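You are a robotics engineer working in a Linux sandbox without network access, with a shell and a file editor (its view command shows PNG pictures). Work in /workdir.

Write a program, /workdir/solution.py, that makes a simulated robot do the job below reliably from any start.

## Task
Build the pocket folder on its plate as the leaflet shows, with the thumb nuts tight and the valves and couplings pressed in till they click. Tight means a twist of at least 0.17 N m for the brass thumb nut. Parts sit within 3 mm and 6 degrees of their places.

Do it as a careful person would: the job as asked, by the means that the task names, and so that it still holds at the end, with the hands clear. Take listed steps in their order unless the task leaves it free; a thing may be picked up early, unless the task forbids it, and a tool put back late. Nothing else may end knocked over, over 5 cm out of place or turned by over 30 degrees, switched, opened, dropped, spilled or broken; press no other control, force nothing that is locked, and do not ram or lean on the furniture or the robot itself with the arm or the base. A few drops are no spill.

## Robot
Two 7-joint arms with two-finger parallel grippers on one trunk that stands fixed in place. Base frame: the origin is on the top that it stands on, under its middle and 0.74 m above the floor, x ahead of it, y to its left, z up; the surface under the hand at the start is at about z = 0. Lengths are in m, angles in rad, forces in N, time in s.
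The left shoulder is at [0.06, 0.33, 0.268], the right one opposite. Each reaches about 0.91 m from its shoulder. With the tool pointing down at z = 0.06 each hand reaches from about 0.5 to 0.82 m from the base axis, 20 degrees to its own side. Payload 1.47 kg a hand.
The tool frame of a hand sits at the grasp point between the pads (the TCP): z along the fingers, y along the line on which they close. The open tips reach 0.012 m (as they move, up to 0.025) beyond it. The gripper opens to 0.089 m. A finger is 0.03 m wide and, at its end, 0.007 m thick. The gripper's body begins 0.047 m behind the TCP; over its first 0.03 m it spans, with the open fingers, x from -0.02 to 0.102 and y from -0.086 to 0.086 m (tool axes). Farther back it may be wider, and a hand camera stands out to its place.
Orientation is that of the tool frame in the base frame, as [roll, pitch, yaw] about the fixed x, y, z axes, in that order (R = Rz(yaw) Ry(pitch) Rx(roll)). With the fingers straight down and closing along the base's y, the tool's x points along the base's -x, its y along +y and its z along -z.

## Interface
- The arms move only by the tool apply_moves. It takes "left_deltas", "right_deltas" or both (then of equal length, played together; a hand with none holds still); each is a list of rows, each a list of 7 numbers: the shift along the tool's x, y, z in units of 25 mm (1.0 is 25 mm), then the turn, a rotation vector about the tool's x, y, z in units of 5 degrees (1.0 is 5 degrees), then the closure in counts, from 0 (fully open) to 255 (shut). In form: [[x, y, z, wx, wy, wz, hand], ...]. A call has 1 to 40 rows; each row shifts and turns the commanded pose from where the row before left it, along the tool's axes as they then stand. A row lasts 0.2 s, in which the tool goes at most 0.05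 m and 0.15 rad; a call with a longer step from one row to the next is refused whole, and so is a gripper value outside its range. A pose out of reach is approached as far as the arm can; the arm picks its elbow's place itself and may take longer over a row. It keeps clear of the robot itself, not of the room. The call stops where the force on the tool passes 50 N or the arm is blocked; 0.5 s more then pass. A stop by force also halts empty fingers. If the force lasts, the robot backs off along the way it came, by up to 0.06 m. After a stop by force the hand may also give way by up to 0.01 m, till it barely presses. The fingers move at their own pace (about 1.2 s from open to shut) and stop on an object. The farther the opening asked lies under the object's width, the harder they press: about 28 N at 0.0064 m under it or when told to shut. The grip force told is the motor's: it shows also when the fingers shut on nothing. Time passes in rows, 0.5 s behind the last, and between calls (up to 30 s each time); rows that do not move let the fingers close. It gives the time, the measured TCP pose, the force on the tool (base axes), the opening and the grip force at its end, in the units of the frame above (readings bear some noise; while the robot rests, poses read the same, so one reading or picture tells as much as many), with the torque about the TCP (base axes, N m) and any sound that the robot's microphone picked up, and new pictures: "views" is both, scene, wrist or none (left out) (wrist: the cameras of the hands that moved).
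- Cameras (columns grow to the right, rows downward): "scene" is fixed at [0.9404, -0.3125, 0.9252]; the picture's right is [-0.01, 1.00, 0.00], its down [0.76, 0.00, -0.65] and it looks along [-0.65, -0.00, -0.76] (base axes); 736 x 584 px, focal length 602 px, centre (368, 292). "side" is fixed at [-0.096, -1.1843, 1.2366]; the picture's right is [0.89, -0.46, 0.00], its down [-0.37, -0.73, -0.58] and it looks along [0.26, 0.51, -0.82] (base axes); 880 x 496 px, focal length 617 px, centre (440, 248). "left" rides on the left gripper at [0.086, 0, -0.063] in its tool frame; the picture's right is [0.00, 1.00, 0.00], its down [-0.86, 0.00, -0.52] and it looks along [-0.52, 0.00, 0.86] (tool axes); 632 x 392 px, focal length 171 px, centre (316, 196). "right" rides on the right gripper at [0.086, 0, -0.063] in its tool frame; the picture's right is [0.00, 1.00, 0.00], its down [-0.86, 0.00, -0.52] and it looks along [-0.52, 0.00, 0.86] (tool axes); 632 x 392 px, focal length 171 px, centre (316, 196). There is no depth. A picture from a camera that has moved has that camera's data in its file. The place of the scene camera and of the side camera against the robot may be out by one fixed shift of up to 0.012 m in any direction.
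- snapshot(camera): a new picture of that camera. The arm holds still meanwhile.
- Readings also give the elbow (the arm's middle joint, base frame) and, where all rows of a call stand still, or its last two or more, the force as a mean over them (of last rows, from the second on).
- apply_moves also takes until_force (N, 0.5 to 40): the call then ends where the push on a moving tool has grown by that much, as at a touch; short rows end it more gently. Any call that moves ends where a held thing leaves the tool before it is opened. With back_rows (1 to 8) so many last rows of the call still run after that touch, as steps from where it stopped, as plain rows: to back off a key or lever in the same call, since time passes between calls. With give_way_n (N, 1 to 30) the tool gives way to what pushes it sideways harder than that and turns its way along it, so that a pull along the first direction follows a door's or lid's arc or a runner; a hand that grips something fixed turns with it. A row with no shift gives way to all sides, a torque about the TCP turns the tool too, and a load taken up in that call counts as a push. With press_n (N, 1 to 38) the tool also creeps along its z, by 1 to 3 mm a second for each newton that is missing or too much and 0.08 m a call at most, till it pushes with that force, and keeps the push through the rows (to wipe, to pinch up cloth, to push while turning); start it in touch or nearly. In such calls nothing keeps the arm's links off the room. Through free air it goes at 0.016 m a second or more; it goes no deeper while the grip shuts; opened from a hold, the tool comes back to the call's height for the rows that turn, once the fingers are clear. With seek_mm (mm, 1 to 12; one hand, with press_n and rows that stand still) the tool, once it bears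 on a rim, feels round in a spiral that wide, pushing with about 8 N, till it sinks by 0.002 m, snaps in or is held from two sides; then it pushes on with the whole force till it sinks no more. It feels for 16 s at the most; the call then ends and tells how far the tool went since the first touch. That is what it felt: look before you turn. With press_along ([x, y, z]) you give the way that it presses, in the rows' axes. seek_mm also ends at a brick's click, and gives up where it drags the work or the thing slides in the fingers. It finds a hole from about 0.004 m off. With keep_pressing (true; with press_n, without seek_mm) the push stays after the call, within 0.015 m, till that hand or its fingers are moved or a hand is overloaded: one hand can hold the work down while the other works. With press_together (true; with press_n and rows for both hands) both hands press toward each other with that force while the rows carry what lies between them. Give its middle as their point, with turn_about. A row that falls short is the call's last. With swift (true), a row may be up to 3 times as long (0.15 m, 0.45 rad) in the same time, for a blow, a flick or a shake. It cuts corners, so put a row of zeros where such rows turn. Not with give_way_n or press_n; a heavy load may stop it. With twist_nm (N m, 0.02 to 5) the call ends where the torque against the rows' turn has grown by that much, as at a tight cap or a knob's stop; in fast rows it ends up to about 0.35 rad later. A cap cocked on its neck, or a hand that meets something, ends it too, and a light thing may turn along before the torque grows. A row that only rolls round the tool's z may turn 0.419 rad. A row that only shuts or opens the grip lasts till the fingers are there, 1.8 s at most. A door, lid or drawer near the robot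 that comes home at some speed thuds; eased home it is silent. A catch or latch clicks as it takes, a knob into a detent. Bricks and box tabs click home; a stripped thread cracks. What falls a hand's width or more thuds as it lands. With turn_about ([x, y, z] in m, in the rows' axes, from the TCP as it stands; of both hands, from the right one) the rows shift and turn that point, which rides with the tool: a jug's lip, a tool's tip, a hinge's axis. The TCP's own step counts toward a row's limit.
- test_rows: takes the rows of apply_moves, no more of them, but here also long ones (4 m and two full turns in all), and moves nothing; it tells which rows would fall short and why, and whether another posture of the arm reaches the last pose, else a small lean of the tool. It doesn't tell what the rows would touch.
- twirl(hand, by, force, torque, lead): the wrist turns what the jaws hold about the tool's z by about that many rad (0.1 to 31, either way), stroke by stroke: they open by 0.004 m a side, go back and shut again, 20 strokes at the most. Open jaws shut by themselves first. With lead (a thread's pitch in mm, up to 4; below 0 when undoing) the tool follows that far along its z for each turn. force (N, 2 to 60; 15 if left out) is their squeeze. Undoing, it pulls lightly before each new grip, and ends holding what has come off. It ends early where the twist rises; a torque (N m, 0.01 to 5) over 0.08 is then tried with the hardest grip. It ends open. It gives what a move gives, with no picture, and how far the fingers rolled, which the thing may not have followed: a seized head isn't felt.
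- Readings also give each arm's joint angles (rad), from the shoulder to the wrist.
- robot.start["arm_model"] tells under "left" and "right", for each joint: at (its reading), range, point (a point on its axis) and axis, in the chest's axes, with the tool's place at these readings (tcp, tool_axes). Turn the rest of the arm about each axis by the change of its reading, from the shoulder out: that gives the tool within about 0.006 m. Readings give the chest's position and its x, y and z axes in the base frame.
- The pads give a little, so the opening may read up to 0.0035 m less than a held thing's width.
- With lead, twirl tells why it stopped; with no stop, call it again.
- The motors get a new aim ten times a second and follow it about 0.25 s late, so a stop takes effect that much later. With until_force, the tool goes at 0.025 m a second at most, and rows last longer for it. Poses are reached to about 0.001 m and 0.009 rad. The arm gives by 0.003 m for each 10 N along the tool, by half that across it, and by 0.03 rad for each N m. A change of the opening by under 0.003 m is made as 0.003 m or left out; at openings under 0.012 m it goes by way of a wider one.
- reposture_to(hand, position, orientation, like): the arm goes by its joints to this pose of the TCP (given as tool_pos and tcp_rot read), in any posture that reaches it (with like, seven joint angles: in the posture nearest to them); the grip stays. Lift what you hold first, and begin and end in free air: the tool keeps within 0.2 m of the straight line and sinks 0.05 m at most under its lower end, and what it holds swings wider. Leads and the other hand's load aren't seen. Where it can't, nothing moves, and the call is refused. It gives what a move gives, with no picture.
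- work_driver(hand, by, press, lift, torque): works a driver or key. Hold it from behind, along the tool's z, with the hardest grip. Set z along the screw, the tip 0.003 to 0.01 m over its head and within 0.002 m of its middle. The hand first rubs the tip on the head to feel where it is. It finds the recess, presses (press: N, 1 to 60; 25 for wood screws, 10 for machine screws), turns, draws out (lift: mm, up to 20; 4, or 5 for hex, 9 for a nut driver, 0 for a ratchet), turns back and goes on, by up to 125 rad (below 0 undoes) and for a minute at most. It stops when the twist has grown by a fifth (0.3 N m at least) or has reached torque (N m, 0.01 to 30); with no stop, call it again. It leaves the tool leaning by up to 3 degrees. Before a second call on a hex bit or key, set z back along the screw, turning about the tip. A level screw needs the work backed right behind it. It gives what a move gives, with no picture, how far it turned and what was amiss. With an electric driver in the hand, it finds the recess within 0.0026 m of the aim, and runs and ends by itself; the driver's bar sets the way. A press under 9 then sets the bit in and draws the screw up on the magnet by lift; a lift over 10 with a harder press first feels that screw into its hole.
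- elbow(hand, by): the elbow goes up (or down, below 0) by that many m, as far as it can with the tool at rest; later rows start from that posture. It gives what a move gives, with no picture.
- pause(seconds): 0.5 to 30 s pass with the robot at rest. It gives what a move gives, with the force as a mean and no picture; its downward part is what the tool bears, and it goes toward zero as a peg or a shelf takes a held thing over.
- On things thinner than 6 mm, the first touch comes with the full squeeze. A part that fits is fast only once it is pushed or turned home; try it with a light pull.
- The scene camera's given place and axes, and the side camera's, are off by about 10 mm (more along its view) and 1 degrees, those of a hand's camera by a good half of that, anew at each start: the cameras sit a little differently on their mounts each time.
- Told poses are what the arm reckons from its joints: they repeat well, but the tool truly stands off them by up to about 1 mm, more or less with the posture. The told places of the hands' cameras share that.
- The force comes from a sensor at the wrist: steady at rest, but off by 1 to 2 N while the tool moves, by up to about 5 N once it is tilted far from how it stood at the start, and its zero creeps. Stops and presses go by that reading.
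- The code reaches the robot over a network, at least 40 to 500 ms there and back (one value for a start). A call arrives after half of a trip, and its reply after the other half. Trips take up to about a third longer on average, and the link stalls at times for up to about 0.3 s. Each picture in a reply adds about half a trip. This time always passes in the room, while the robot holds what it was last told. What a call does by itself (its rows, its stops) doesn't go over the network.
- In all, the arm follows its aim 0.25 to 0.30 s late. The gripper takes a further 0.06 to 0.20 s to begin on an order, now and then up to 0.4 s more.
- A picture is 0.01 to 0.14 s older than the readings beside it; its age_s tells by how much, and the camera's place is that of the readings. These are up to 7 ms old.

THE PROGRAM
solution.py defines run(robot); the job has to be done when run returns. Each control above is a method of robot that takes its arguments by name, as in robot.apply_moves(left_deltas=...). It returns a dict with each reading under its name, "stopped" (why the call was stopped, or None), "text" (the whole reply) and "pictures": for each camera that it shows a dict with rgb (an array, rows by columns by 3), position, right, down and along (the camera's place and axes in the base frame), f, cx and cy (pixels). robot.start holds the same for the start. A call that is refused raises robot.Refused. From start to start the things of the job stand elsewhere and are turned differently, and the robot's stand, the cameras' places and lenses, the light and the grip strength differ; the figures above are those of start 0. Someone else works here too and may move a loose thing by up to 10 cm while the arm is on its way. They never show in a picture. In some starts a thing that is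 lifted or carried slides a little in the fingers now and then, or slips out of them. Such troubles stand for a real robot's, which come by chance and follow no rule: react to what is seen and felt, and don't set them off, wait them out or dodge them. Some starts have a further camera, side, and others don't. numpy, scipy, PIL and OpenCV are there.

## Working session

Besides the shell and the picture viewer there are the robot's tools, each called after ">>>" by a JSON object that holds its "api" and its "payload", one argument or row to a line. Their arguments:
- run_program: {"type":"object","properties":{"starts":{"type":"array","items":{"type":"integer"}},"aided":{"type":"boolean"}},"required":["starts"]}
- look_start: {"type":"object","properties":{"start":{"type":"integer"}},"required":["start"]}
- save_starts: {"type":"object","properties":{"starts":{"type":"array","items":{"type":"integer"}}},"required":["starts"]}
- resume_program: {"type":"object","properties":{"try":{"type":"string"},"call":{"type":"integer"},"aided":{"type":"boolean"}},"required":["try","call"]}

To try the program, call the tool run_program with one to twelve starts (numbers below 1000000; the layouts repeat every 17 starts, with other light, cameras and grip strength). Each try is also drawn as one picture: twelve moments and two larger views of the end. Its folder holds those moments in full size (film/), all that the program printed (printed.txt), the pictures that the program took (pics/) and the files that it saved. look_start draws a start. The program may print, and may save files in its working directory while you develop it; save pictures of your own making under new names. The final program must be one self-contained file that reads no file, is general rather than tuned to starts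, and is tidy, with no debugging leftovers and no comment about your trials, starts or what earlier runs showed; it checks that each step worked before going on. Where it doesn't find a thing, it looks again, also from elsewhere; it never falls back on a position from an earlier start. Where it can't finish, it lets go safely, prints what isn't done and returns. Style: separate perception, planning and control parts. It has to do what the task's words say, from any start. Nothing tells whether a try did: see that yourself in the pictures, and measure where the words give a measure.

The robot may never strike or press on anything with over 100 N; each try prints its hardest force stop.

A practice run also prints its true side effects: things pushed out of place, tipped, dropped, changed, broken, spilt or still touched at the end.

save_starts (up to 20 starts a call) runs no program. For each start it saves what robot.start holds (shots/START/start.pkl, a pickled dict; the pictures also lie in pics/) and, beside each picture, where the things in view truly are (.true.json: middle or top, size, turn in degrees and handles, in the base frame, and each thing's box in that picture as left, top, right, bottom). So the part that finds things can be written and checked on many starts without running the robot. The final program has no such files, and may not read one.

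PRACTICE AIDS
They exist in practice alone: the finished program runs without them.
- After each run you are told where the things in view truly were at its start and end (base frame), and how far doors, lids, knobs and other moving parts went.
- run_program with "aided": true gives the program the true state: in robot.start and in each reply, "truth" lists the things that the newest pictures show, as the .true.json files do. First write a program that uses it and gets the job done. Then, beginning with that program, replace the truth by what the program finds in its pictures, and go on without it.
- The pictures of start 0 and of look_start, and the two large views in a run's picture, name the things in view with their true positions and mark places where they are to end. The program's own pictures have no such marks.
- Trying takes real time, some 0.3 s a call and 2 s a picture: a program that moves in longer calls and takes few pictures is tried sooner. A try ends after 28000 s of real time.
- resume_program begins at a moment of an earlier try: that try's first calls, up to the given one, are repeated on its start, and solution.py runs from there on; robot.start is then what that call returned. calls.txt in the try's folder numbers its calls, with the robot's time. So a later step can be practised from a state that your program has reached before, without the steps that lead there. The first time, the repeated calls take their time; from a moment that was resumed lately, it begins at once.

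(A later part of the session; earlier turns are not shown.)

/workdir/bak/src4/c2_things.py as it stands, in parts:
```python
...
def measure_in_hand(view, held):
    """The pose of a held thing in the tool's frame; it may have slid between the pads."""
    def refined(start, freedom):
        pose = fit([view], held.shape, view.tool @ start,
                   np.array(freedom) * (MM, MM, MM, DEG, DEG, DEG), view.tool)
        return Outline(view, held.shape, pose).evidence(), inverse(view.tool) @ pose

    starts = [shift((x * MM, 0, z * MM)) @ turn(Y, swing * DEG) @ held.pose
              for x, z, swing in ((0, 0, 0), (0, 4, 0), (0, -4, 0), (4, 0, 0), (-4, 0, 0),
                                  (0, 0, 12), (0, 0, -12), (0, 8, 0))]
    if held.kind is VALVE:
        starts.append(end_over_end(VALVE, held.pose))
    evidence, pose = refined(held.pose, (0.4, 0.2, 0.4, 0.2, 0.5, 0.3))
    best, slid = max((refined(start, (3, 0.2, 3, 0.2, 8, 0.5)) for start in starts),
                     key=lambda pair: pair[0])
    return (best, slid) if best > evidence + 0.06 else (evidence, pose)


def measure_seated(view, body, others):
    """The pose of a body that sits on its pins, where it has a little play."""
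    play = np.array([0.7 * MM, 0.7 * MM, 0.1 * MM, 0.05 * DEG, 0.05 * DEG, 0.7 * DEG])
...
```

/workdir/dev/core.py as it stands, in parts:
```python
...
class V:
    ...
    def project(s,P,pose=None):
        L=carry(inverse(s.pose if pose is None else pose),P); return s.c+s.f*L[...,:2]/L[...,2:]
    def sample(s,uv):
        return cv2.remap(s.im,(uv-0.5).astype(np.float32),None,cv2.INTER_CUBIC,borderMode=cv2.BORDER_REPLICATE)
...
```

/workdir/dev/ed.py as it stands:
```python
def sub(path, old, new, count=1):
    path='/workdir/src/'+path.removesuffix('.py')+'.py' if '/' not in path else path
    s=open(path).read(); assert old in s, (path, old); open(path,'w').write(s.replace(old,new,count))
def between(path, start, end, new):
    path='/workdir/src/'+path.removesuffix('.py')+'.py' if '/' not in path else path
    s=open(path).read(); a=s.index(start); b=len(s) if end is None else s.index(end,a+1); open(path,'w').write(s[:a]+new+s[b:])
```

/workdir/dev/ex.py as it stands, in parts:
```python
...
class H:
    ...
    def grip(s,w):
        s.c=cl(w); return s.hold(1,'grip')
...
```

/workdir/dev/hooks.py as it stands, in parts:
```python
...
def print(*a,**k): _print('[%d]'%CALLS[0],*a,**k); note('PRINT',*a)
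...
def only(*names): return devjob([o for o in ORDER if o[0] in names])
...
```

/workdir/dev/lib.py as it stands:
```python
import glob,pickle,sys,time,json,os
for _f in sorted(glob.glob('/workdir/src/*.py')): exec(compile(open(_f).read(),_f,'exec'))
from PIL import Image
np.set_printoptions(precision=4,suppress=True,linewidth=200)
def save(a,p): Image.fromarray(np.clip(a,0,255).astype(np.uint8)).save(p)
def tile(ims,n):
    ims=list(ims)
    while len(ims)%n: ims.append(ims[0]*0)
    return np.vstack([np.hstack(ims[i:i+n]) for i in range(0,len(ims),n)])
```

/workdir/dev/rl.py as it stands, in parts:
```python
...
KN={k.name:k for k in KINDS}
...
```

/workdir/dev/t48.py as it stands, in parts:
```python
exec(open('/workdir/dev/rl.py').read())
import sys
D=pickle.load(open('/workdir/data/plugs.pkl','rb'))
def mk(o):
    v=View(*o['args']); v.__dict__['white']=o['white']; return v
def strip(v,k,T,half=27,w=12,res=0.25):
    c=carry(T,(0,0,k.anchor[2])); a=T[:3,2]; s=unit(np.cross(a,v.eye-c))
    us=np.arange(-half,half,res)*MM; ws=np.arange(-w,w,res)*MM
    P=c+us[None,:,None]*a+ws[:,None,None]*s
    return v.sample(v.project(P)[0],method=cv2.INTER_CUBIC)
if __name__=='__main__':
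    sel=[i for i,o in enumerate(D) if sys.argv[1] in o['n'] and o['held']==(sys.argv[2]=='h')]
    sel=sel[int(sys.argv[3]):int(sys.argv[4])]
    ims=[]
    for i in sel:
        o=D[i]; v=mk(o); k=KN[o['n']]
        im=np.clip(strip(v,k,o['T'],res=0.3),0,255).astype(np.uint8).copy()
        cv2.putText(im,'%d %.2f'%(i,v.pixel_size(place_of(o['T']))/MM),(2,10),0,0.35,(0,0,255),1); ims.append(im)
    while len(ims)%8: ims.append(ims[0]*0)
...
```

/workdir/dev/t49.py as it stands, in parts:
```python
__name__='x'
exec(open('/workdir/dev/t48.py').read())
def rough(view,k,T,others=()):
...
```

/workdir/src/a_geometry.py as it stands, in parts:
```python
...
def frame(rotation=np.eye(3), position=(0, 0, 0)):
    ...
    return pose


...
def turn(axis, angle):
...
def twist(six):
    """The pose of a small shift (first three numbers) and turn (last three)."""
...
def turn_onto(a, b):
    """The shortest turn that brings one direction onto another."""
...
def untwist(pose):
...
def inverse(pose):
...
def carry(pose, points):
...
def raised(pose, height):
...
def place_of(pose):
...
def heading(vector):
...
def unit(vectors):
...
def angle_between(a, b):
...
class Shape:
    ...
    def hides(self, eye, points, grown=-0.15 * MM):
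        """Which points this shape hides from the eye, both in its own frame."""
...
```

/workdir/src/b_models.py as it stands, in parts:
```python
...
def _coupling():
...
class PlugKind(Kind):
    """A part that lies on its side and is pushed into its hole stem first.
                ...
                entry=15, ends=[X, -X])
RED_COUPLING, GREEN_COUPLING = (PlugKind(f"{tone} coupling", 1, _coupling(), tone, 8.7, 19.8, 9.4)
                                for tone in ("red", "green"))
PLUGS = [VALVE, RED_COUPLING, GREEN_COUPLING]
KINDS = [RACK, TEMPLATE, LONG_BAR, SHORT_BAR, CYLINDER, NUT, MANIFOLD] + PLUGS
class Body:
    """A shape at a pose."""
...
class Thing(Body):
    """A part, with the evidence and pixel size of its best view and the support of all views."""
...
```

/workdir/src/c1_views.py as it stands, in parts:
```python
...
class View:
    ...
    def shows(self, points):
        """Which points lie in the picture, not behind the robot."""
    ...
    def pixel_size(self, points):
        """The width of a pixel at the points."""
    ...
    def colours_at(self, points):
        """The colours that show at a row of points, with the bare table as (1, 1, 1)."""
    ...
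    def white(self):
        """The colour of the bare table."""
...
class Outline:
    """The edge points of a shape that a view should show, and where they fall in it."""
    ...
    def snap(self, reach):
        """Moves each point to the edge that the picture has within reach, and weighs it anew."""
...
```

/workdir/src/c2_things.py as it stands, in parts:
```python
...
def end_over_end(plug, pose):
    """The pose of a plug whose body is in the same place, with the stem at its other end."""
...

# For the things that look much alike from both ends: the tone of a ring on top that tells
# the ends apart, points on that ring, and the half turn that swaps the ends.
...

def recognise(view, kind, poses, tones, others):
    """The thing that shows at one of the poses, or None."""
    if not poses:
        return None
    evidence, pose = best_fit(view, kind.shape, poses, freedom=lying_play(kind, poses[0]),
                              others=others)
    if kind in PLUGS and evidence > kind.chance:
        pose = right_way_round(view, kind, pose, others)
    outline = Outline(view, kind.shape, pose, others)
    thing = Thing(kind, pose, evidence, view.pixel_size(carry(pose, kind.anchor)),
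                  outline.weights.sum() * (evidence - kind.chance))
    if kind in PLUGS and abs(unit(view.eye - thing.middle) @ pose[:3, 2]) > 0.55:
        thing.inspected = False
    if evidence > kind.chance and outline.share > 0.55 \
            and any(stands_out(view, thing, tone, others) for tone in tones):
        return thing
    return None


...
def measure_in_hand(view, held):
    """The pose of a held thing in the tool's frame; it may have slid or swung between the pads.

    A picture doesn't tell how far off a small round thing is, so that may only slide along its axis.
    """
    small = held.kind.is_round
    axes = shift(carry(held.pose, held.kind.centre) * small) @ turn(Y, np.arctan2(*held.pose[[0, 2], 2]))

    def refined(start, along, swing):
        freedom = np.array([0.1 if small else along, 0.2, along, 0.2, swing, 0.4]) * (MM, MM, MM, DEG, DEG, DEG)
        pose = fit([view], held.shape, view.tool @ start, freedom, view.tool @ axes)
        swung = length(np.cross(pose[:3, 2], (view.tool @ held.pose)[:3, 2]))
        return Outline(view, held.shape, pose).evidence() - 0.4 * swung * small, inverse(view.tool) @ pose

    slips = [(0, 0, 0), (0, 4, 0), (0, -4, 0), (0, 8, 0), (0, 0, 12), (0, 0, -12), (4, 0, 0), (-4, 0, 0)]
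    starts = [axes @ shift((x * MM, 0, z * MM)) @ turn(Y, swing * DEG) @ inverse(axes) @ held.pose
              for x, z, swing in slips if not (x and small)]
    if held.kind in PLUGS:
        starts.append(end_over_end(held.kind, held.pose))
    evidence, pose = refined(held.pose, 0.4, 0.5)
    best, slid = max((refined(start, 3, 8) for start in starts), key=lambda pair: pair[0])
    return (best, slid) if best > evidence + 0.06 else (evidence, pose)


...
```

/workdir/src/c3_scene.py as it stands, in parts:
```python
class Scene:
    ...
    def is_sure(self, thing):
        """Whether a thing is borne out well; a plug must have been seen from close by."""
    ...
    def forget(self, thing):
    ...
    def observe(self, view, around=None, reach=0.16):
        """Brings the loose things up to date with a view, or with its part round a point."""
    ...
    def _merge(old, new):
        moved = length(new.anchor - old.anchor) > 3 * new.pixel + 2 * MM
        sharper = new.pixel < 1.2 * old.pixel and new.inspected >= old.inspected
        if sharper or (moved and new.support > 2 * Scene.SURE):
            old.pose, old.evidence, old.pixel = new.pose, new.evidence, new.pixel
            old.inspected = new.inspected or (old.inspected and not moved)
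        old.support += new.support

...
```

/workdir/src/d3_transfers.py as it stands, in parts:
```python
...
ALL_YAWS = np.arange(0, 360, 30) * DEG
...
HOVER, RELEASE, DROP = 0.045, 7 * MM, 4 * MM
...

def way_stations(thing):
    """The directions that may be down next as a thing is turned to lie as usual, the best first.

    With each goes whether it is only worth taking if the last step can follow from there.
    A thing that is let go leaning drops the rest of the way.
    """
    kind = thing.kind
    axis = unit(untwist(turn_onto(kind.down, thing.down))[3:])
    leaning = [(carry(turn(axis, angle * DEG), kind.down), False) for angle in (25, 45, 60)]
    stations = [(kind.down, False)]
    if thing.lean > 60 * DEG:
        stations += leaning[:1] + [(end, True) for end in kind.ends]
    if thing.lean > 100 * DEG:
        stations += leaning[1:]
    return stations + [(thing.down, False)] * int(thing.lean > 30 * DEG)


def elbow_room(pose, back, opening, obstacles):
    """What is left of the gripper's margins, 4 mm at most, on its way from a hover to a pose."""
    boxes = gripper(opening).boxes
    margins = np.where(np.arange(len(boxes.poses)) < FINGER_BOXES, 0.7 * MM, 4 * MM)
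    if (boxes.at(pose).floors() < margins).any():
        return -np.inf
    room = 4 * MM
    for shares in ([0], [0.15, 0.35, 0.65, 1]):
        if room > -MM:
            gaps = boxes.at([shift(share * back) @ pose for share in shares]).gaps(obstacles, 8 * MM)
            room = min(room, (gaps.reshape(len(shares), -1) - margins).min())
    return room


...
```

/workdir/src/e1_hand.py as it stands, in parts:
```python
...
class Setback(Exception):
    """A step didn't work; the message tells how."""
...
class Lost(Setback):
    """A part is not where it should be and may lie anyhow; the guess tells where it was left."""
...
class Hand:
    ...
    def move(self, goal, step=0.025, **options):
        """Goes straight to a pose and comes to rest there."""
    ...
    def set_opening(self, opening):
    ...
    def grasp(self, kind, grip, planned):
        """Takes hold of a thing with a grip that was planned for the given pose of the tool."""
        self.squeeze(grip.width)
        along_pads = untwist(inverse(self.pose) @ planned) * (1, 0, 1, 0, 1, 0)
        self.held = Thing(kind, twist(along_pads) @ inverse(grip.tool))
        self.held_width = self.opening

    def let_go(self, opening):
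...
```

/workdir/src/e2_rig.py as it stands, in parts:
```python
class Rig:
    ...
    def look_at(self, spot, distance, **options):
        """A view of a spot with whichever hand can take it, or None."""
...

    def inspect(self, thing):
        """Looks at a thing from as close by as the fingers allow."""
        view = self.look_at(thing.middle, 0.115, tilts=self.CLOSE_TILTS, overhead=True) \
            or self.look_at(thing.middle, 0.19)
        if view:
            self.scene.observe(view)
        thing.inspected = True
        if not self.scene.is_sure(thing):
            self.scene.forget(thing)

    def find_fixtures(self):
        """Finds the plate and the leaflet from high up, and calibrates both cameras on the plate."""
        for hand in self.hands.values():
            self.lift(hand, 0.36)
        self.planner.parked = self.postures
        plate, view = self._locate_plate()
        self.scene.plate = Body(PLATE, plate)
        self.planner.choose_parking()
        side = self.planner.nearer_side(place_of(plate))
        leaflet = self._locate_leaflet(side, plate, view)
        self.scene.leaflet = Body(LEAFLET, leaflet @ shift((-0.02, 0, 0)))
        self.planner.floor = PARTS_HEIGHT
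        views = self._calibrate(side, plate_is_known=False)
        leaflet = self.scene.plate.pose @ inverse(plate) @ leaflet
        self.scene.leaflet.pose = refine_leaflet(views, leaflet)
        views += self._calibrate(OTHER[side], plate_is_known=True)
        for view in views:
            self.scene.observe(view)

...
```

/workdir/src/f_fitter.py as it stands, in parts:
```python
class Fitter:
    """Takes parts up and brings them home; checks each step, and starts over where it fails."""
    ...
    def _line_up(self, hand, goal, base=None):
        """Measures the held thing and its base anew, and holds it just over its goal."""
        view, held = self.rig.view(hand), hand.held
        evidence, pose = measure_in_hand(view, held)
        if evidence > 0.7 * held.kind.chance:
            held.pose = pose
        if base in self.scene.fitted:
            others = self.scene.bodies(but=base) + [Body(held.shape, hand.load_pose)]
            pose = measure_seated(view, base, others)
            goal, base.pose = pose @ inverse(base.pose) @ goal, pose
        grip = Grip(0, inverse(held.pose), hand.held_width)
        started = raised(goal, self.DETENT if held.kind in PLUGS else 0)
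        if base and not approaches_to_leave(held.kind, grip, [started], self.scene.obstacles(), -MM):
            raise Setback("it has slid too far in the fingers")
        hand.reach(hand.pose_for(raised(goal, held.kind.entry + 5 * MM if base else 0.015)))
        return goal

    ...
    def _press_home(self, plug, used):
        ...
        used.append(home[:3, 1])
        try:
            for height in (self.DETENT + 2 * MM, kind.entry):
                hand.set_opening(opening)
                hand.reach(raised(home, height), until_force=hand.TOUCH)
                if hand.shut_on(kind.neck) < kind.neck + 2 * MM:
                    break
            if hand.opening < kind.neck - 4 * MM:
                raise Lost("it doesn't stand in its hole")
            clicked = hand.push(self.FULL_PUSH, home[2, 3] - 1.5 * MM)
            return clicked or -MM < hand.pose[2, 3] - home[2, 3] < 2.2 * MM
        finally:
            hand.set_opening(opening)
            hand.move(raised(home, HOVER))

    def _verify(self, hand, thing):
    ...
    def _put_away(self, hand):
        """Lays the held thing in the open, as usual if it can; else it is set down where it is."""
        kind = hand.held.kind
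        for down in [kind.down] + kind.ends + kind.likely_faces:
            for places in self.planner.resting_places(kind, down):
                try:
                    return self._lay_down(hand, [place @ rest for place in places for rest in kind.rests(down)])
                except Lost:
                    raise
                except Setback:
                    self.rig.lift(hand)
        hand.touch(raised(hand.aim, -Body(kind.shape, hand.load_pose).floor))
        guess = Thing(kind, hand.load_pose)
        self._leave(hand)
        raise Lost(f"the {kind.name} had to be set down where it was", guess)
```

```bash
cd /workdir && cp -r src bak/src10 && grep -n "^def unit" -A4 src/a_geometry.py; grep -n "^def turn_onto" -A8 src/a_geometry.py; grep -n "^def circle" -A5 src/a_geometry.py; grep -n "^def lattice" -A5 src/*.py; grep -n "^def heading" -A3 src/a_geometry.py; grep -n "by_its_ring\|right_way_round" src/*.py dev/hooks.py dev/spies.py; cat dev/ed.py; cat dev/spies.py | head -70
```

```text
89:def unit(vectors):
90-    vectors = np.asarray(vectors, float)
91-    return vectors / np.maximum(length(vectors), 1e-12)[..., None]
92-
93-
51:def turn_onto(a, b):
52-    """The shortest turn that brings one direction onto another."""
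53-    axis = np.cross(a, b)
54-    return turn(unit(axis) if length(axis) > 1e-9 else Y, angle_between(a, b))
55-
56-
57-def untwist(pose):
58-    return np.r_[pose[:3, 3], Rotation.from_matrix(pose[:3, :3]).as_rotvec()]
59-
107:def circle(radius, centre=(0, 0), corners=20):
108-    angles = np.arange(corners) * 2 * np.pi / corners
109-    return np.c_[np.cos(angles), np.sin(angles)] * radius + centre
110-
111-
112-def rounded(x0, x1, y0, y1, radius):
src/c1_views.py:307:def lattice(xs, ys):
src/c1_views.py-308-    return np.array([(x, y, 0) for x in xs for y in ys])
src/c1_views.py-309-
src/c1_views.py-310-
src/c1_views.py-311-def refine_leaflet(views, pose):
src/c1_views.py-312-    freedom = np.array([0.02, 0.02, 0.002, 0.2 * DEG, 1 * DEG, 0.2])
77:def heading(vector):
78-    return np.arctan2(vector[1], vector[0])
79-
80-
src/c2_things.py:93:def right_way_round(view, plug, pose, others):
src/c2_things.py:114:def by_its_ring(views, kind, pose):
src/c2_things.py:132:        pose = right_way_round(view, kind, pose, others)
src/c2b_strays.py:148:        thing.pose = by_its_ring(views, kind, thing.pose)
src/c3_scene.py:101:        thing.pose = by_its_ring([view], thing.kind, pose)
def sub(path, old, new, count=1):
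    path='/workdir/src/'+path.removesuffix('.py')+'.py' if '/' not in path else path
    s=open(path).read(); assert old in s, (path, old); open(path,'w').write(s.replace(old,new,count))
def between(path, start, end, new):
    path='/workdir/src/'+path.removesuffix('.py')+'.py' if '/' not in path else path
    s=open(path).read(); a=s.index(start); b=len(s) if end is None else s.index(end,a+1); open(path,'w').write(s[:a]+new+s[b:])
G=globals()
spy(Fitter,'_plan',lambda r,s,kind,goals: ('SHOVE ' if isinstance(r,Shove) else 'RELAY down %s '%np.round(r.goals[0][2,:3]*-1,1) if r.goals is not goals else '')+tdesc(r))
spy(Fitter,'_lower',lambda r,hand,goal:'height %.1f off %s'%(r/MM,six(goal,hand.load_pose)))
spy(Planner,'turnings',lambda r,*a:[(s.side,round(s.cost,1),round(x,1)) for s,x in r[:3]])
spy(Scene,'confirm',lambda r,s,view,thing:'%s ev %.2f sup %.0f %s'%(r,Outline(view,thing.shape,thing.pose).evidence(),thing.support,np.round(thing.middle,4)))
spy(G,'measure_in_hand',lambda r,view,held:'ev %.2f (was %.2f) moved %s'%(r[0],Outline(view,held.shape,view.tool@held.pose).evidence(),np.round(untwist(r[1]@inverse(held.pose))/[MM,MM,MM,DEG,DEG,DEG],1)))
spy(G,'measure_seated',lambda r,view,body,others:'ev %.2f %s'%(Outline(view,body.shape,r,others).evidence(),six(body.pose,r)))
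spy(G,'stands_at',lambda r,view,thing,*a:'%s %s'%(thing.kind.name,r))
spy(Rig,'search',lambda r,s,*a:'%s lacks %s'%(r,[(k.name,s.scene.wanted(k)-len(s.scene.sure(k))) for k in KINDS if len(s.scene.sure(k))<s.scene.wanted(k)]))
spy(Hand,'push',lambda r,s,f,low:'%s height %.1f'%(r,(s.pose[2,3]-low)/MM-2.5))
spy(Rig,'inspect',lambda r,s,t:'%s %s sup %.0f px %.2f ev %.2f %s'%(t.kind.name,np.round(t.middle,3),t.support,t.pixel/MM,t.evidence,'' if t in s.scene.loose else 'GONE'))
spy(Fitter,'_find_hole',lambda r,s,hand,goal:'%s off %s'%(r,six(goal,hand.load_pose)))
spy(Rig,'_examine',lambda r,s,g,o:'guess %s ev %.2f -> %s'%(np.round(g.middle,3),g.evidence,r and 'ev %.2f %s down %s floor %.1f'%(r.evidence,np.round(r.middle,3),np.round(r.down,2),r.floor/MM)))
spy(G,'strays',lambda r,*a:' '.join('%.2f@%s'%(t.evidence,np.round(t.middle[:2],2)) for t in r[:5]))
```

```bash
cd /workdir && cat > /tmp/e.py <<'EOF'
exec(open('/workdir/dev/ed.py').read())
sub('b_models','''RED_COUPLING, GREEN_COUPLING = (PlugKind(f"{tone} coupling", 1, _coupling(), tone, 8.7, 19.8, 9.4)
                                for tone in ("red", "green"))
PLUGS = [VALVE, RED_COUPLING, GREEN_COUPLING]''','''COUPLINGS = [PlugKind(f"{tone} coupling", 1, _coupling(), tone, 8.7, 19.8, 9.4) for tone in ("red", "green")]
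RED_COUPLING, GREEN_COUPLING = COUPLINGS
PLUGS = [VALVE] + COUPLINGS''')
between('c2_things','def right_way_round','# For the things that look much alike','''CLEAR_GROOVE = 0.7


def groove(view, coupling, pose):
    """How much more a coupling's neck shows a groove than its stem, as a logarithm; 0 if one is hidden.

    Along the smooth stem the brightness changes evenly.
    """
    eye = carry(inverse(pose), view.eye)
    angles = heading(eye) + np.linspace(-65, 65, 9)[:, None] * DEG
    steps = np.linspace(3.5, 10, 14) * MM
    trend = np.vander(steps / MM, 2)
    unevenness = []
    for heights in (coupling.shoulder + steps, -steps):
        lines = np.stack(np.broadcast_arrays(4 * MM * np.cos(angles), 4 * MM * np.sin(angles), heights), -1)
        hidden = coupling.shape.hides(eye, lines.reshape(-1, 3) * (1.25, 1.25, 1)).reshape(len(lines), -1)
        lines = carry(pose, lines)
        lines = lines[(view.shows(lines) & ~hidden).all(1)]
        if len(lines) < 4:
            return 0.0
        grey = view.sample(view.project(lines)[0], method=cv2.INTER_CUBIC).mean(2) / view.white.mean()
        brightness = np.log(grey.clip(0) + 0.1)
        unevenness.append(np.std(brightness - brightness @ trend @ np.linalg.pinv(trend)) + 1e-3)
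    return np.log(unevenness[0] / unevenness[1])


def right_way_round(view, plug, pose, others):
    """A plug's pose or its reverse.  A valve is judged by the edges that only one of the two shows."""
    def merit(pose, rival):
        outline = Outline(view, plug.shape, pose, others)
        if plug in COUPLINGS:
            return outline.evidence() + 0.1 * groove(view, plug, pose)
        beyond = view.eye + 1.5 * (carry(pose, outline.local) - view.eye)
        own = ~Body(plug.shape, rival).hides(view.eye, beyond, view.pixel_size(place_of(pose)) / 2)
        weights = outline.weights[own]
        return np.sqrt(outline.snap(1).contrasts[own]) @ weights / (weights.sum() + 1e-9)

    reverse = fit([view], plug.shape, end_over_end(plug, pose), others=others)
    return pose if merit(pose, reverse) >= merit(reverse, pose) else reverse


def tells_ends_apart(view, plug, pose):
    """Whether a view shows a plug from the side with both its ends, and a coupling's groove."""
    ends = carry(pose, np.outer([-plug.entry, plug.shoulder + plug.entry], Z))
    return (abs(unit(view.eye - ends.mean(0)) @ pose[:3, 2]) < 0.55 and view.shows(ends).all()
            and (plug not in COUPLINGS or groove(view, plug, pose) > CLEAR_GROOVE))


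''')
between('c2_things','def by_its_ring','def recognise','''def by_its_marks(views, kind, pose):
    """The same pose, or its reverse where only that has the groove or the coloured ring in place."""
    if kind in COUPLINGS and sum(groove(view, kind, pose) for view in views) < -CLEAR_GROOVE:
        return end_over_end(kind, pose)
    views = [view for view in views if unit(view.eye - place_of(pose)) @ pose[:3, 2] > 0.5]
    if kind not in RINGS or not views:
        return pose
    tone, ring, half_turn = RINGS[kind]
    right, reversed_ = (np.mean([TONES[tone][0](*view.colours_at(carry(each, ring)).T) for view in views])
                        for each in (pose, pose @ half_turn))
    return fit(views, kind.shape, pose @ half_turn, ON_TABLE) if reversed_ > right + 0.05 else pose


''')
sub('c2_things','''    if kind in PLUGS and abs(unit(view.eye - thing.middle) @ pose[:3, 2]) > 0.55:
''','''    if kind in PLUGS and not tells_ends_apart(view, kind, pose):
''')
sub('c2_things','''    if held.kind in PLUGS:
        starts.append(end_over_end(held.kind, held.pose))
    evidence, pose = refined(held.pose, 0.4, 0.5)
    best, slid = max((refined(start, 3, 8) for start in starts), key=lambda pair: pair[0])
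    return (best, slid) if best > evidence + 0.06 else (evidence, pose)
''','''    if held.kind is VALVE:
        starts.append(end_over_end(held.kind, held.pose))
    evidence, pose = refined(held.pose, 0.4, 0.5)
    best, slid = max((refined(start, 3, 8) for start in starts), key=lambda pair: pair[0])
    if best > evidence + 0.06:
        evidence, pose = best, slid
    if held.kind in COUPLINGS and groove(view, held.kind, view.tool @ pose) < -CLEAR_GROOVE:
        pose = end_over_end(held.kind, pose)
    return evidence, pose
''')
sub('c2b_strays','by_its_ring','by_its_marks'); sub('c3_scene','by_its_ring','by_its_marks')
sub('c3_scene','''        sharper = new.pixel < 1.2 * old.pixel and new.inspected >= old.inspected
''','''        sharper = new.pixel < 1.2 * old.pixel if new.inspected == old.inspected else new.inspected
''')
between('e2_rig','    def inspect(self','    def find_fixtures','''    def inspect(self, thing):
        """Looks at a thing from as close by as the fingers allow; at a plug till its ends can be told."""
        across = heading(thing.pose[:3, 2]) + np.array([90, 270, 70, 110, 250, 290]) * DEG
        for yaws in (across, across + 45 * DEG, across + 90 * DEG) if thing.kind in PLUGS else (ALL_YAWS,):
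            view = self.look_at(thing.middle, 0.115, yaws=yaws, tilts=self.CLOSE_TILTS, overhead=True) \\
                or self.look_at(thing.middle, 0.19, yaws=yaws)
            if view:
                self.scene.observe(view)
            if thing.inspected or thing not in self.scene.loose:
                break
        thing.inspected = True
        if not self.scene.is_sure(thing):
            self.scene.forget(thing)

''')
between('d3_transfers','def way_stations','def elbow_room','''def leanings(thing):
    """Directions part of the way from a thing's usual underside to its present one.

    A thing that is let go with one of them down drops the rest of the way.
    """
    axis = unit(untwist(turn_onto(thing.kind.down, thing.down))[3:])
    return [carry(turn(axis, angle * DEG), thing.kind.down) for angle in (25, 45, 60)]


def way_stations(thing):
    """The directions that may be down next as a thing is turned to lie as usual, the best first.

    With each goes whether it is only worth taking if the last step can follow from there.
    """
    leaning = [(down, False) for down in leanings(thing)]
    stations = [(thing.kind.down, False)]
    if thing.lean > 60 * DEG:
        stations += leaning[:1] + [(end, True) for end in thing.kind.ends]
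    if thing.lean > 100 * DEG:
        stations += leaning[1:]
    return stations + [(thing.down, False)] * int(thing.lean > 30 * DEG)


''')
sub('f_fitter','''        for down in [kind.down] + kind.ends + kind.likely_faces:
''','''        for down in [kind.down] + kind.ends + kind.likely_faces + leanings(Thing(kind, hand.load_pose)):
''')
sub('f_fitter','''                raise Lost("it doesn't stand in its hole")
''','''                raise Lost("it doesn't stand in its hole")
            if hand.opening < kind.neck - 0.9 * MM and kind in COUPLINGS:
                hand.hold(kind, inverse(home) @ end_over_end(kind, plug.pose))
                raise Lost("it stands upside down")
''')
sub('f_fitter','''        finally:
            hand.set_opening(opening)
            hand.move(raised(home, HOVER))''','''        finally:
            if not hand.held:
                hand.set_opening(opening)
            hand.move(raised(home, HOVER))''')
sub('e1_hand','''        self.held = Thing(kind, twist(along_pads) @ inverse(grip.tool))
        self.held_width = self.opening
''','''        self.hold(kind, twist(along_pads) @ inverse(grip.tool))

    def hold(self, kind, pose):
        """Notes what is between the shut fingers, and its pose in the tool's frame."""
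        self.held, self.held_width = Thing(kind, pose), self.opening
''')
sub('f_fitter','''        if evidence > 0.7 * held.kind.chance:
            held.pose = pose
''','''        if evidence > 0.7 * held.kind.chance:
            held.pose, swung = pose, angle_between(pose[:3, 2], held.pose[:3, 2])
            if swung > 45 * DEG:
                raise Setback("it is held the wrong way round")
''')
EOF
python /tmp/e.py; grep -h "shut_on<_press_home" runs/0[23]*/log.txt | grep -o " w 0\.[0-9]*" | sort | uniq -c; grep -n "def next_move" -A45 src/d3_transfers.py
```

```text
      1  w 0.0032
      5  w 0.0079
      5  w 0.008
     14  w 0.0099
      3  w 0.01
     10  w 0.0101
      1  w 0.0104
      2  w 0.0107
     11  w 0.0108
      5  w 0.0109
     10  w 0.0175
      5  w 0.0179
456:    def next_move(self, things, goals, postures):
457-        """The next move that brings one of the things toward a goal, or None."""
458-        return self._least_daring(lambda: self._best_move(things, goals, postures))
459-
460-    def _best_move(self, things, goals, postures):
461-        """What lies amiss comes first; a thing is only shoved where it can't be taken."""
462-        groups = [[thing] for thing in things if not thing.lies_as_usual]
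463-        for group in groups + [[thing for thing in things if thing.lies_as_usual]]:
464-            move = self._onward([thing for thing in group if thing.lean < 30 * DEG], goals, postures)
465-            for remedy, thing in itertools.product((self._righting, self._shove), group):
466-                move = move or remedy(thing, postures)
467-            if move:
468-                return move
469-        return None
```

```bash
cd /workdir && grep -n "^def distance_between" -A5 src/a_geometry.py; cat > dev/t50.py <<'EOF'
__name__='x'
exec(open('/workdir/dev/t48.py').read())
ims=[];n=0
for i,o in enumerate(D):
    if sys.argv[1] not in o['n'] or o['held']: continue
    v=mk(o); k=KN[o['n']]; T=o['T']; n+=1
    t=recognise(v,k,[T],k.tones,[])
    if not t or not t.inspected: continue
    im=np.clip(strip(v,k,t.pose,res=0.45),0,255).astype(np.uint8).copy()
    cv2.putText(im,'%d'%i,(2,10),0,0.35,(0,0,255),1); ims.append(im)
print(n,len(ims))
while len(ims)%12: ims.append(ims[0]*0)
cv2.imwrite('/tmp/m%s.png'%sys.argv[1],np.vstack([np.hstack(ims[j:j+12]) for j in range(0,len(ims),12)])[...,::-1])
EOF
OMP_NUM_THREADS=1 python dev/t50.py coup; OMP_NUM_THREADS=1 python dev/t50.py valve
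```

```text
221 76
372 144
```

View /tmp/mcoup.png

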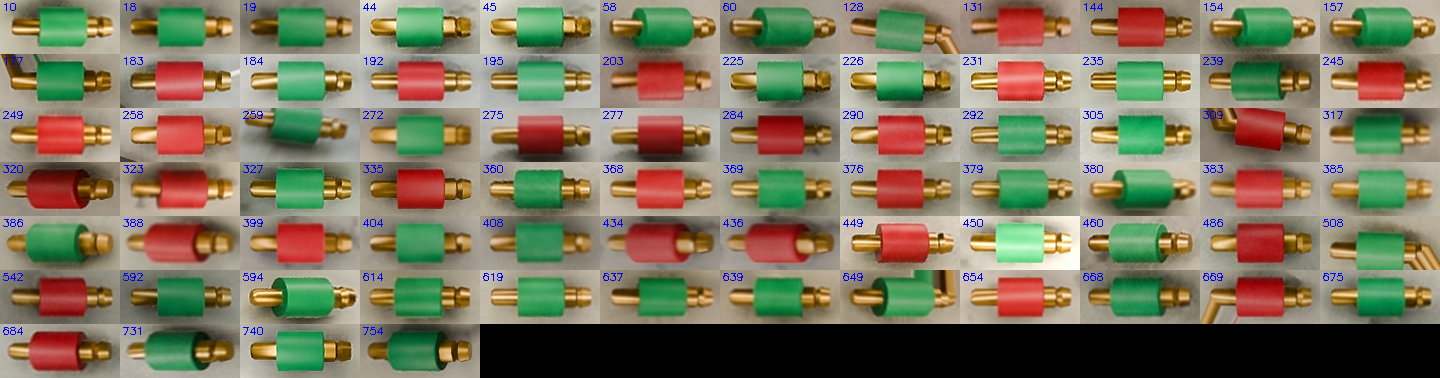

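View /tmp/mvalve.png

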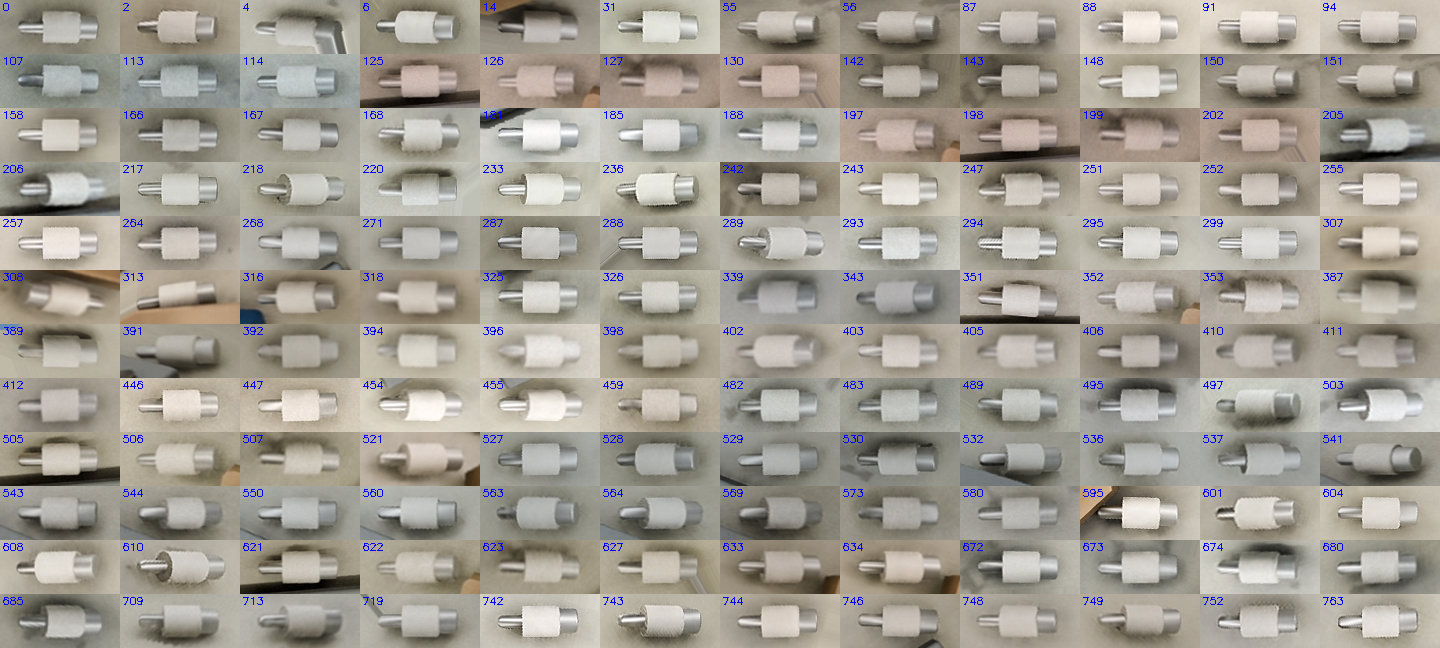

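```bash
cd /workdir && grep -n "def distance_between" -A5 src/*.py; cat dev/hooks.py | sed -n 1,200p | grep -n "def only" -A25; cat > solution.py <<'EOF'
exec(open('/workdir/dev/hooks.py').read())
run=only('m','r','g')
EOF
```

```text
src/d3_transfers.py:26:def distance_between(a, b):
src/d3_transfers.py-27-    """How far two poses lie apart; a turn counts as the way that it takes 50 mm from its axis."""
src/d3_transfers.py-28-    six = untwist(inverse(a) @ b)
src/d3_transfers.py-29-    return length(six[:3]) + 0.05 * length(six[3:])
src/d3_transfers.py-30-
src/d3_transfers.py-31-
80:def only(*names): return devjob([o for o in ORDER if o[0] in names])
81-KN={k.name:k for k in KINDS}
82-def resumed(folder,call,body):
83-    """Rebuilds the rig as it was at a call of an earlier try, then runs body(rig,fitter)."""
84-    CALLS[0]=call
85-    def job(robot):
86-        L=pickle.load(open('/workdir/runs/%s/log.pkl'%folder,'rb')); st=[v['state'] for v in L['views'] if v['call']<=call][-1]; held=[v['held'] for v in L['views'] if v['call']<=call][-1]
87-        start={**L['start'],**robot.start}; start['arm_model']=L['start']['arm_model']; start['pictures']={}
88-        for s in SIDES:
89-            c=frame(Rotation.from_euler('xyz',start[s+'_tcp_rot']).as_matrix(),start[s+'_tool_pos'])@L['mount'][s]
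90-            start['pictures'][s]=dict(right=c[:3,0],down=c[:3,1],along=c[:3,2],position=c[:3,3])
91-        robot.start=start; rig=Rig(robot); sc=rig.scene
92-        sc.plate=Body(PLATE,st['plate']); rig.planner.choose_parking(); rig.planner.floor=PARTS_HEIGHT; sc.leaflet=Body(LEAFLET,st['leaflet'])
93-        sc.loose=[Thing(KN[n],*r) for n,*r in st['loose']]; sc.fitted=[Thing(KN[n],T) for n,T in st['fitted']]; sc.ground=list(st['ground'])
94-        for s,h in rig.hands.items(): h.correction=st['corr'][s]
95-        rig.active=max(SIDES,key=lambda s:np.abs(rig.postures[s]-rig.planner.parked[s]).max()); h=rig.hands[rig.active]
96-        if held and start[h.side+'_gripper_force']>8 and h.opening>0.005: h.held=Thing(KN[held[0]],held[1]); h.held_width=h.opening; h.asked=h.opening-h.SQUEEZE
97-        body(rig,Fitter(rig))
98-    return logged(job)
```

>>> {"api": "run_program", "payload": {
  "starts": [95,94]
}}

```text
start 95: the program ran to its end; ended at 452 s after 257 calls; force stops 0; side effects: none; picture: runs/038_start95/film.png
truly, at the start (base frame, m): pocket template middle [0.466, 0.436, 0.013], turned 157.0 degrees; long folding bar middle [0.263, 0.385, 0.014], turned -53.0 degrees; air cylinder middle [0.354, -0.361, 0.015], turned -177.0 degrees; short folding bar middle [0.339, 0.599, 0.014], turned 114.0 degrees; air cylinder middle [0.054, -0.12, 0.015], turned -132.0 degrees; short folding bar middle [0.027, 0.142, 0.014], turned -23.0 degrees; air cylinder middle [0.105, -0.202, 0.015], turned 76.0 degrees; long folding bar middle [0.125, 0.462, 0.014], turned -143.0 degrees; air cylinder middle [0.228, -0.264, 0.015], turned -153.0 degrees; air manifold middle [0.24, 0.573, 0.011], turned 121.0 degrees; brass thumb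 nut middle [0.47, -0.036, 0.007], turned -164.0 degrees; throttle valve middle [0.474, -0.16, 0.007], turned 40.0 degrees; brass thumb nut middle [0.238, -0.129, 0.007], turned 3.0 degrees; throttle valve middle [0.375, -0.096, 0.007], turned -178.0 degrees; brass thumb nut middle [0.471, -0.091, 0.007], turned 174.0 degrees; throttle valve middle [0.175, -0.41, 0.007], turned -66.0 degrees
truly, at the end (base frame, m): pocket template middle [0.466, 0.436, 0.013], turned 157.0 degrees; long folding bar middle [0.263, 0.385, 0.014], turned -53.0 degrees; air cylinder middle [0.354, -0.361, 0.015], turned -177.0 degrees; short folding bar middle [0.339, 0.599, 0.014], turned 114.0 degrees; air cylinder middle [0.054, -0.12, 0.015], turned -132.0 degrees; short folding bar middle [0.027, 0.142, 0.014], turned -23.0 degrees; air cylinder middle [0.105, -0.202, 0.015], turned 76.0 degrees; long folding bar middle [0.125, 0.462, 0.014], turned -143.0 degrees; air cylinder middle [0.228, -0.264, 0.015], turned -153.0 degrees; air manifold middle [0.4, 0.1, 0.025], turned -90.0 degrees; brass thumb nut middle [0.47, -0.036, 0.007], turned -164.0 degrees; throttle valve middle [0.474, -0.16, 0.007], turned 40.0 degrees; brass thumb nut middle [0.238, -0.129, 0.007], turned 3.0 degrees; throttle valve middle [0.375, -0.096, 0.007], turned -178.0 degrees; brass thumb nut middle [0.471, -0.091, 0.007], turned 174.0 degrees; throttle valve middle [0.175, -0.41, 0.007], turned -66.0 degrees
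[125] red coupling: it has been laid down and must be looked at anew
[253] fitted 3, clock 452 cpu 75 real 452 views 38

start 94: the program ran to its end; ended at 649 s after 405 calls; force stops 1, the hardest at 50 N; side effects: none; picture: runs/038_start94/film.png
truly, at the start (base frame, m): pocket template middle [0.386, 0.405, 0.013], turned -171.0 degrees; long folding bar middle [0.232, 0.389, 0.014], turned 68.0 degrees; air cylinder middle [0.118, 0.035, 0.015], turned 32.0 degrees; short folding bar middle [0.528, 0.566, 0.014], turned -76.0 degrees; air cylinder middle [0.32, -0.203, 0.015], turned -174.0 degrees; short folding bar middle [0.131, 0.23, 0.014], turned 124.0 degrees; air cylinder middle [0.095, -0.133, 0.015], turned 20.0 degrees; long folding bar middle [0.047, 0.515, 0.014], turned -24.0 degrees; air cylinder middle [0.346, -0.293, 0.015], turned 109.0 degrees; air manifold middle [0.333, 0.581, 0.011], turned -11.0 degrees; brass thumb nut middle [0.545, -0.087, 0.007], turned -18.0 degrees; throttle valve middle [0.26, -0.228, 0.007], turned 69.0 degrees; brass thumb nut middle [0.29, -0.391, 0.007], turned -87.0 degrees; throttle valve middle [0.365, -0.476, 0.007], turned -76.0 degrees; brass thumb nut middle [0.177, -0.126, 0.007], turned 94.0 degrees; throttle valve middle [0.512, -0.336, 0.007], turned -33.0 degrees
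truly, at the end (base frame, m): pocket template middle [0.386, 0.405, 0.013], turned -171.0 degrees; long folding bar middle [0.232, 0.389, 0.014], turned 68.0 degrees; air cylinder middle [0.118, 0.035, 0.015], turned 32.0 degrees; short folding bar middle [0.528, 0.566, 0.014], turned -76.0 degrees; air cylinder middle [0.32, -0.203, 0.015], turned -174.0 degrees; short folding bar middle [0.131, 0.23, 0.014], turned 124.0 degrees; air cylinder middle [0.095, -0.133, 0.015], turned 20.0 degrees; long folding bar middle [0.047, 0.515, 0.014], turned -24.0 degrees; air cylinder middle [0.346, -0.293, 0.015], turned 109.0 degrees; air manifold middle [0.449, 0.1, 0.025], turned -90.0 degrees; brass thumb nut middle [0.545, -0.087, 0.007], turned -18.0 degrees; throttle valve middle [0.26, -0.228, 0.007], turned 69.0 degrees; brass thumb nut middle [0.29, -0.391, 0.007], turned -87.0 degrees; throttle valve middle [0.365, -0.476, 0.007], turned -76.0 degrees; brass thumb nut middle [0.177, -0.126, 0.007], turned 94.0 degrees; throttle valve middle [0.512, -0.336, 0.007], turned -33.0 degrees
[377] fitted 3, clock 649 cpu 85 real 626 views 47
```

```bash
cd /workdir && cat dev/sum.sh; W=170 dev/sum.sh 38 95 0 999 "PRINT|_plan|inspect|measure_in_hand|push|_find_hole"; W=170 dev/sum.sh 38 94 0 999 "PRINT|_plan|inspect|measure_in_hand|push|_find_hole|_lower|limit"
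```

```text
#!/bin/bash
# sum.sh run start from to [pattern]
awk -v a=${3:-0} -v b=${4:-99999} '$1 ~ /^[0-9]+$/ {c=$1} c>=a && c<=b && ($1=="#" || $1=="PRINT") {print c, $0}' runs/$(printf %03d $1)_start$2/log.txt | grep -E "${5:-PRINT|_plan|_examine|strays}" | sed -E 's/ +/ /g; s/# //; s/\[ /[/g; s/ \]/]/g; s/\b0\././g' | cut -c1-${W:-150}
68 inspect valve [.373 -.096 .007] sup 83 px .48 ev .60 cpu 1.8
71 inspect valve [.475 -.16 .007] sup 144 px .48 ev .71 cpu 1.8
74 inspect green coupling [.308 -.223 .008] sup 281 px .48 ev .70 cpu 2.6
77 inspect red coupling [.289 -.362 .009] sup 197 px .47 ev .73 cpu 1.3
80 inspect green coupling [.308 -.223 .009] sup 431 px .51 ev .67 cpu 2.5
84 inspect valve [.175 -.41 .007] sup 89 px .48 ev .71 cpu 1.3
84 _plan manifold left c1.3 tilt-0 op12 at [.24 .574 .011]
99 measure_in_hand ev .85 (was .83) moved [.4 -.3 -.2 . . -.2]
105 _plan RELAY down [1. -. -.] red coupling left c3.6 tilt15 op12 at [.289 -.362 .009] cpu 4.4
119 measure_in_hand ev .48 (was .44) moved [-.7 .2 -.2 -. .4 -.]
125 PRINT red coupling: it has been laid down and must be looked at anew
137 _plan red coupling left c5.9 tilt58 op12 at [.242 .564 .009]
151 measure_in_hand ev .54 (was .54) moved [. -. -.1 .1 -.2 -.]
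159 push False height 1.2
159 _find_hole True off [. -.9 8.6 -. -.6 .]
173 push False height -1.6
191 push True height -.9
193 _plan RELAY down [1. -. -.] green coupling left c1.6 tilt-0 op12 at [.308 -.223 .009] cpu 4.2
206 measure_in_hand ev .57 (was .57) moved [-. -.1 . . .2 -.1]
216 inspect green coupling [.237 .551 .009] sup 219 px .59 ev .62 cpu 1.1
216 _plan green coupling left c5.6 tilt58 op12 at [.237 .551 .009] cpu 1.4
232 measure_in_hand ev .58 (was .58) moved [-. .2 -.1 . -.2 -.]
235 _find_hole True off [.3 .1 8.2 -. -.2 .2]
249 push True height -3.0
253 PRINT fitted 3, clock 452 cpu 75 real 452 views 38
84 inspect valve [.486 .789 .007] sup 4 px 1.38 ev .36 GONE
108 inspect valve [.149 .023 .007] sup 5 px 1.41 ev .38 GONE cpu 1.9
115 inspect valve [.364 -.475 .007] sup 69 px .51 ev .64 
118 inspect valve [.511 -.335 .007] sup 69 px .51 ev .64 cpu 1.0
121 inspect green coupling [.576 -.147 .009] sup 399 px .51 ev .68 cpu 1.1
125 inspect red coupling [.38 -.153 .009] sup 375 px .50 ev .67 cpu 1.7
128 inspect valve [.294 -.1 .007] sup 71 px .53 ev .62 cpu 1.1
132 inspect valve [.26 -.228 .007] sup 64 px .51 ev .59 cpu 2.4
151 _plan manifold left c0.8 tilt0 op12 at [.333 .58 .011]
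163 measure_in_hand ev .88 (was .88) moved [.2 -. -.2 . -. -.1]
165 _lower height .3 off [-.4 -.2 .3 . .1 .2]
169 _plan RELAY down [1. -. -.] red coupling right c3.0 tilt0 op12 at [.38 -.153 .009] cpu 3.4
186 measure_in_hand ev .61 (was .62) moved [-.6 -.1 .1 . .7 -.]
188 _lower height -.2 off [.2 .5 -.9 -. .4 .2]
213 inspect red coupling [.045 .171 .009] sup 209 px .63 ev .66 cpu 2.6
213 _plan red coupling right c6.3 tilt58 op12 at [.045 .171 .009] cpu 2.9
237 measure_in_hand ev .57 (was .56) moved [-.2 -.1 -.3 . -.1 .]
240 _lower height 9.4 off [-.1 .8 9.4 -.1 -.1 -.1]
247 push False height .5
247 _find_hole True off [.4 .8 7.7 . -.2 .]
262 push False height 2.5
288 push True height -.9
290 _plan RELAY down [1. -. -.] green coupling right c1.2 tilt0 op12 at [.576 -.147 .009] cpu 3.8
303 measure_in_hand ev .64 (was .62) moved [-1. .3 -. -. .4 .]
305 _lower height -.9 off [.9 .4 -.1 .1 -.1 .]
309 _plan green coupling right c6.4 tilt58 op12 at [.04 .161 .009]
323 measure_in_hand ev .48 (was .48) moved [-.2 .1 -.3 . -.1 -.]
326 _lower height 9.1 off [.5 .1 9.1 . -.2 .2]
332 push False height .8
332 _find_hole True off [.6 .1 8.1 -.1 -.4 .3]
348 push False height 2.3
373 push True height -1.0
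377 PRINT fitted 3, clock 649 cpu 85 real 626 views 47
```

```bash
cd /workdir && cat > solution.py <<'EOF'
exec(open('/workdir/dev/hooks.py').read())
_g=groove; SIGN=[-1]
def groove(v,k,p): return SIGN[0]*_g(v,k,p)*(3 if SIGN[0]<0 else 1)
_c=Fitter._put_away
def _pa(s,h): SIGN[0]=1; return _c(s,h)
Fitter._put_away=_pa
run=only('m','g')
EOF
```

```text
(no output)
```

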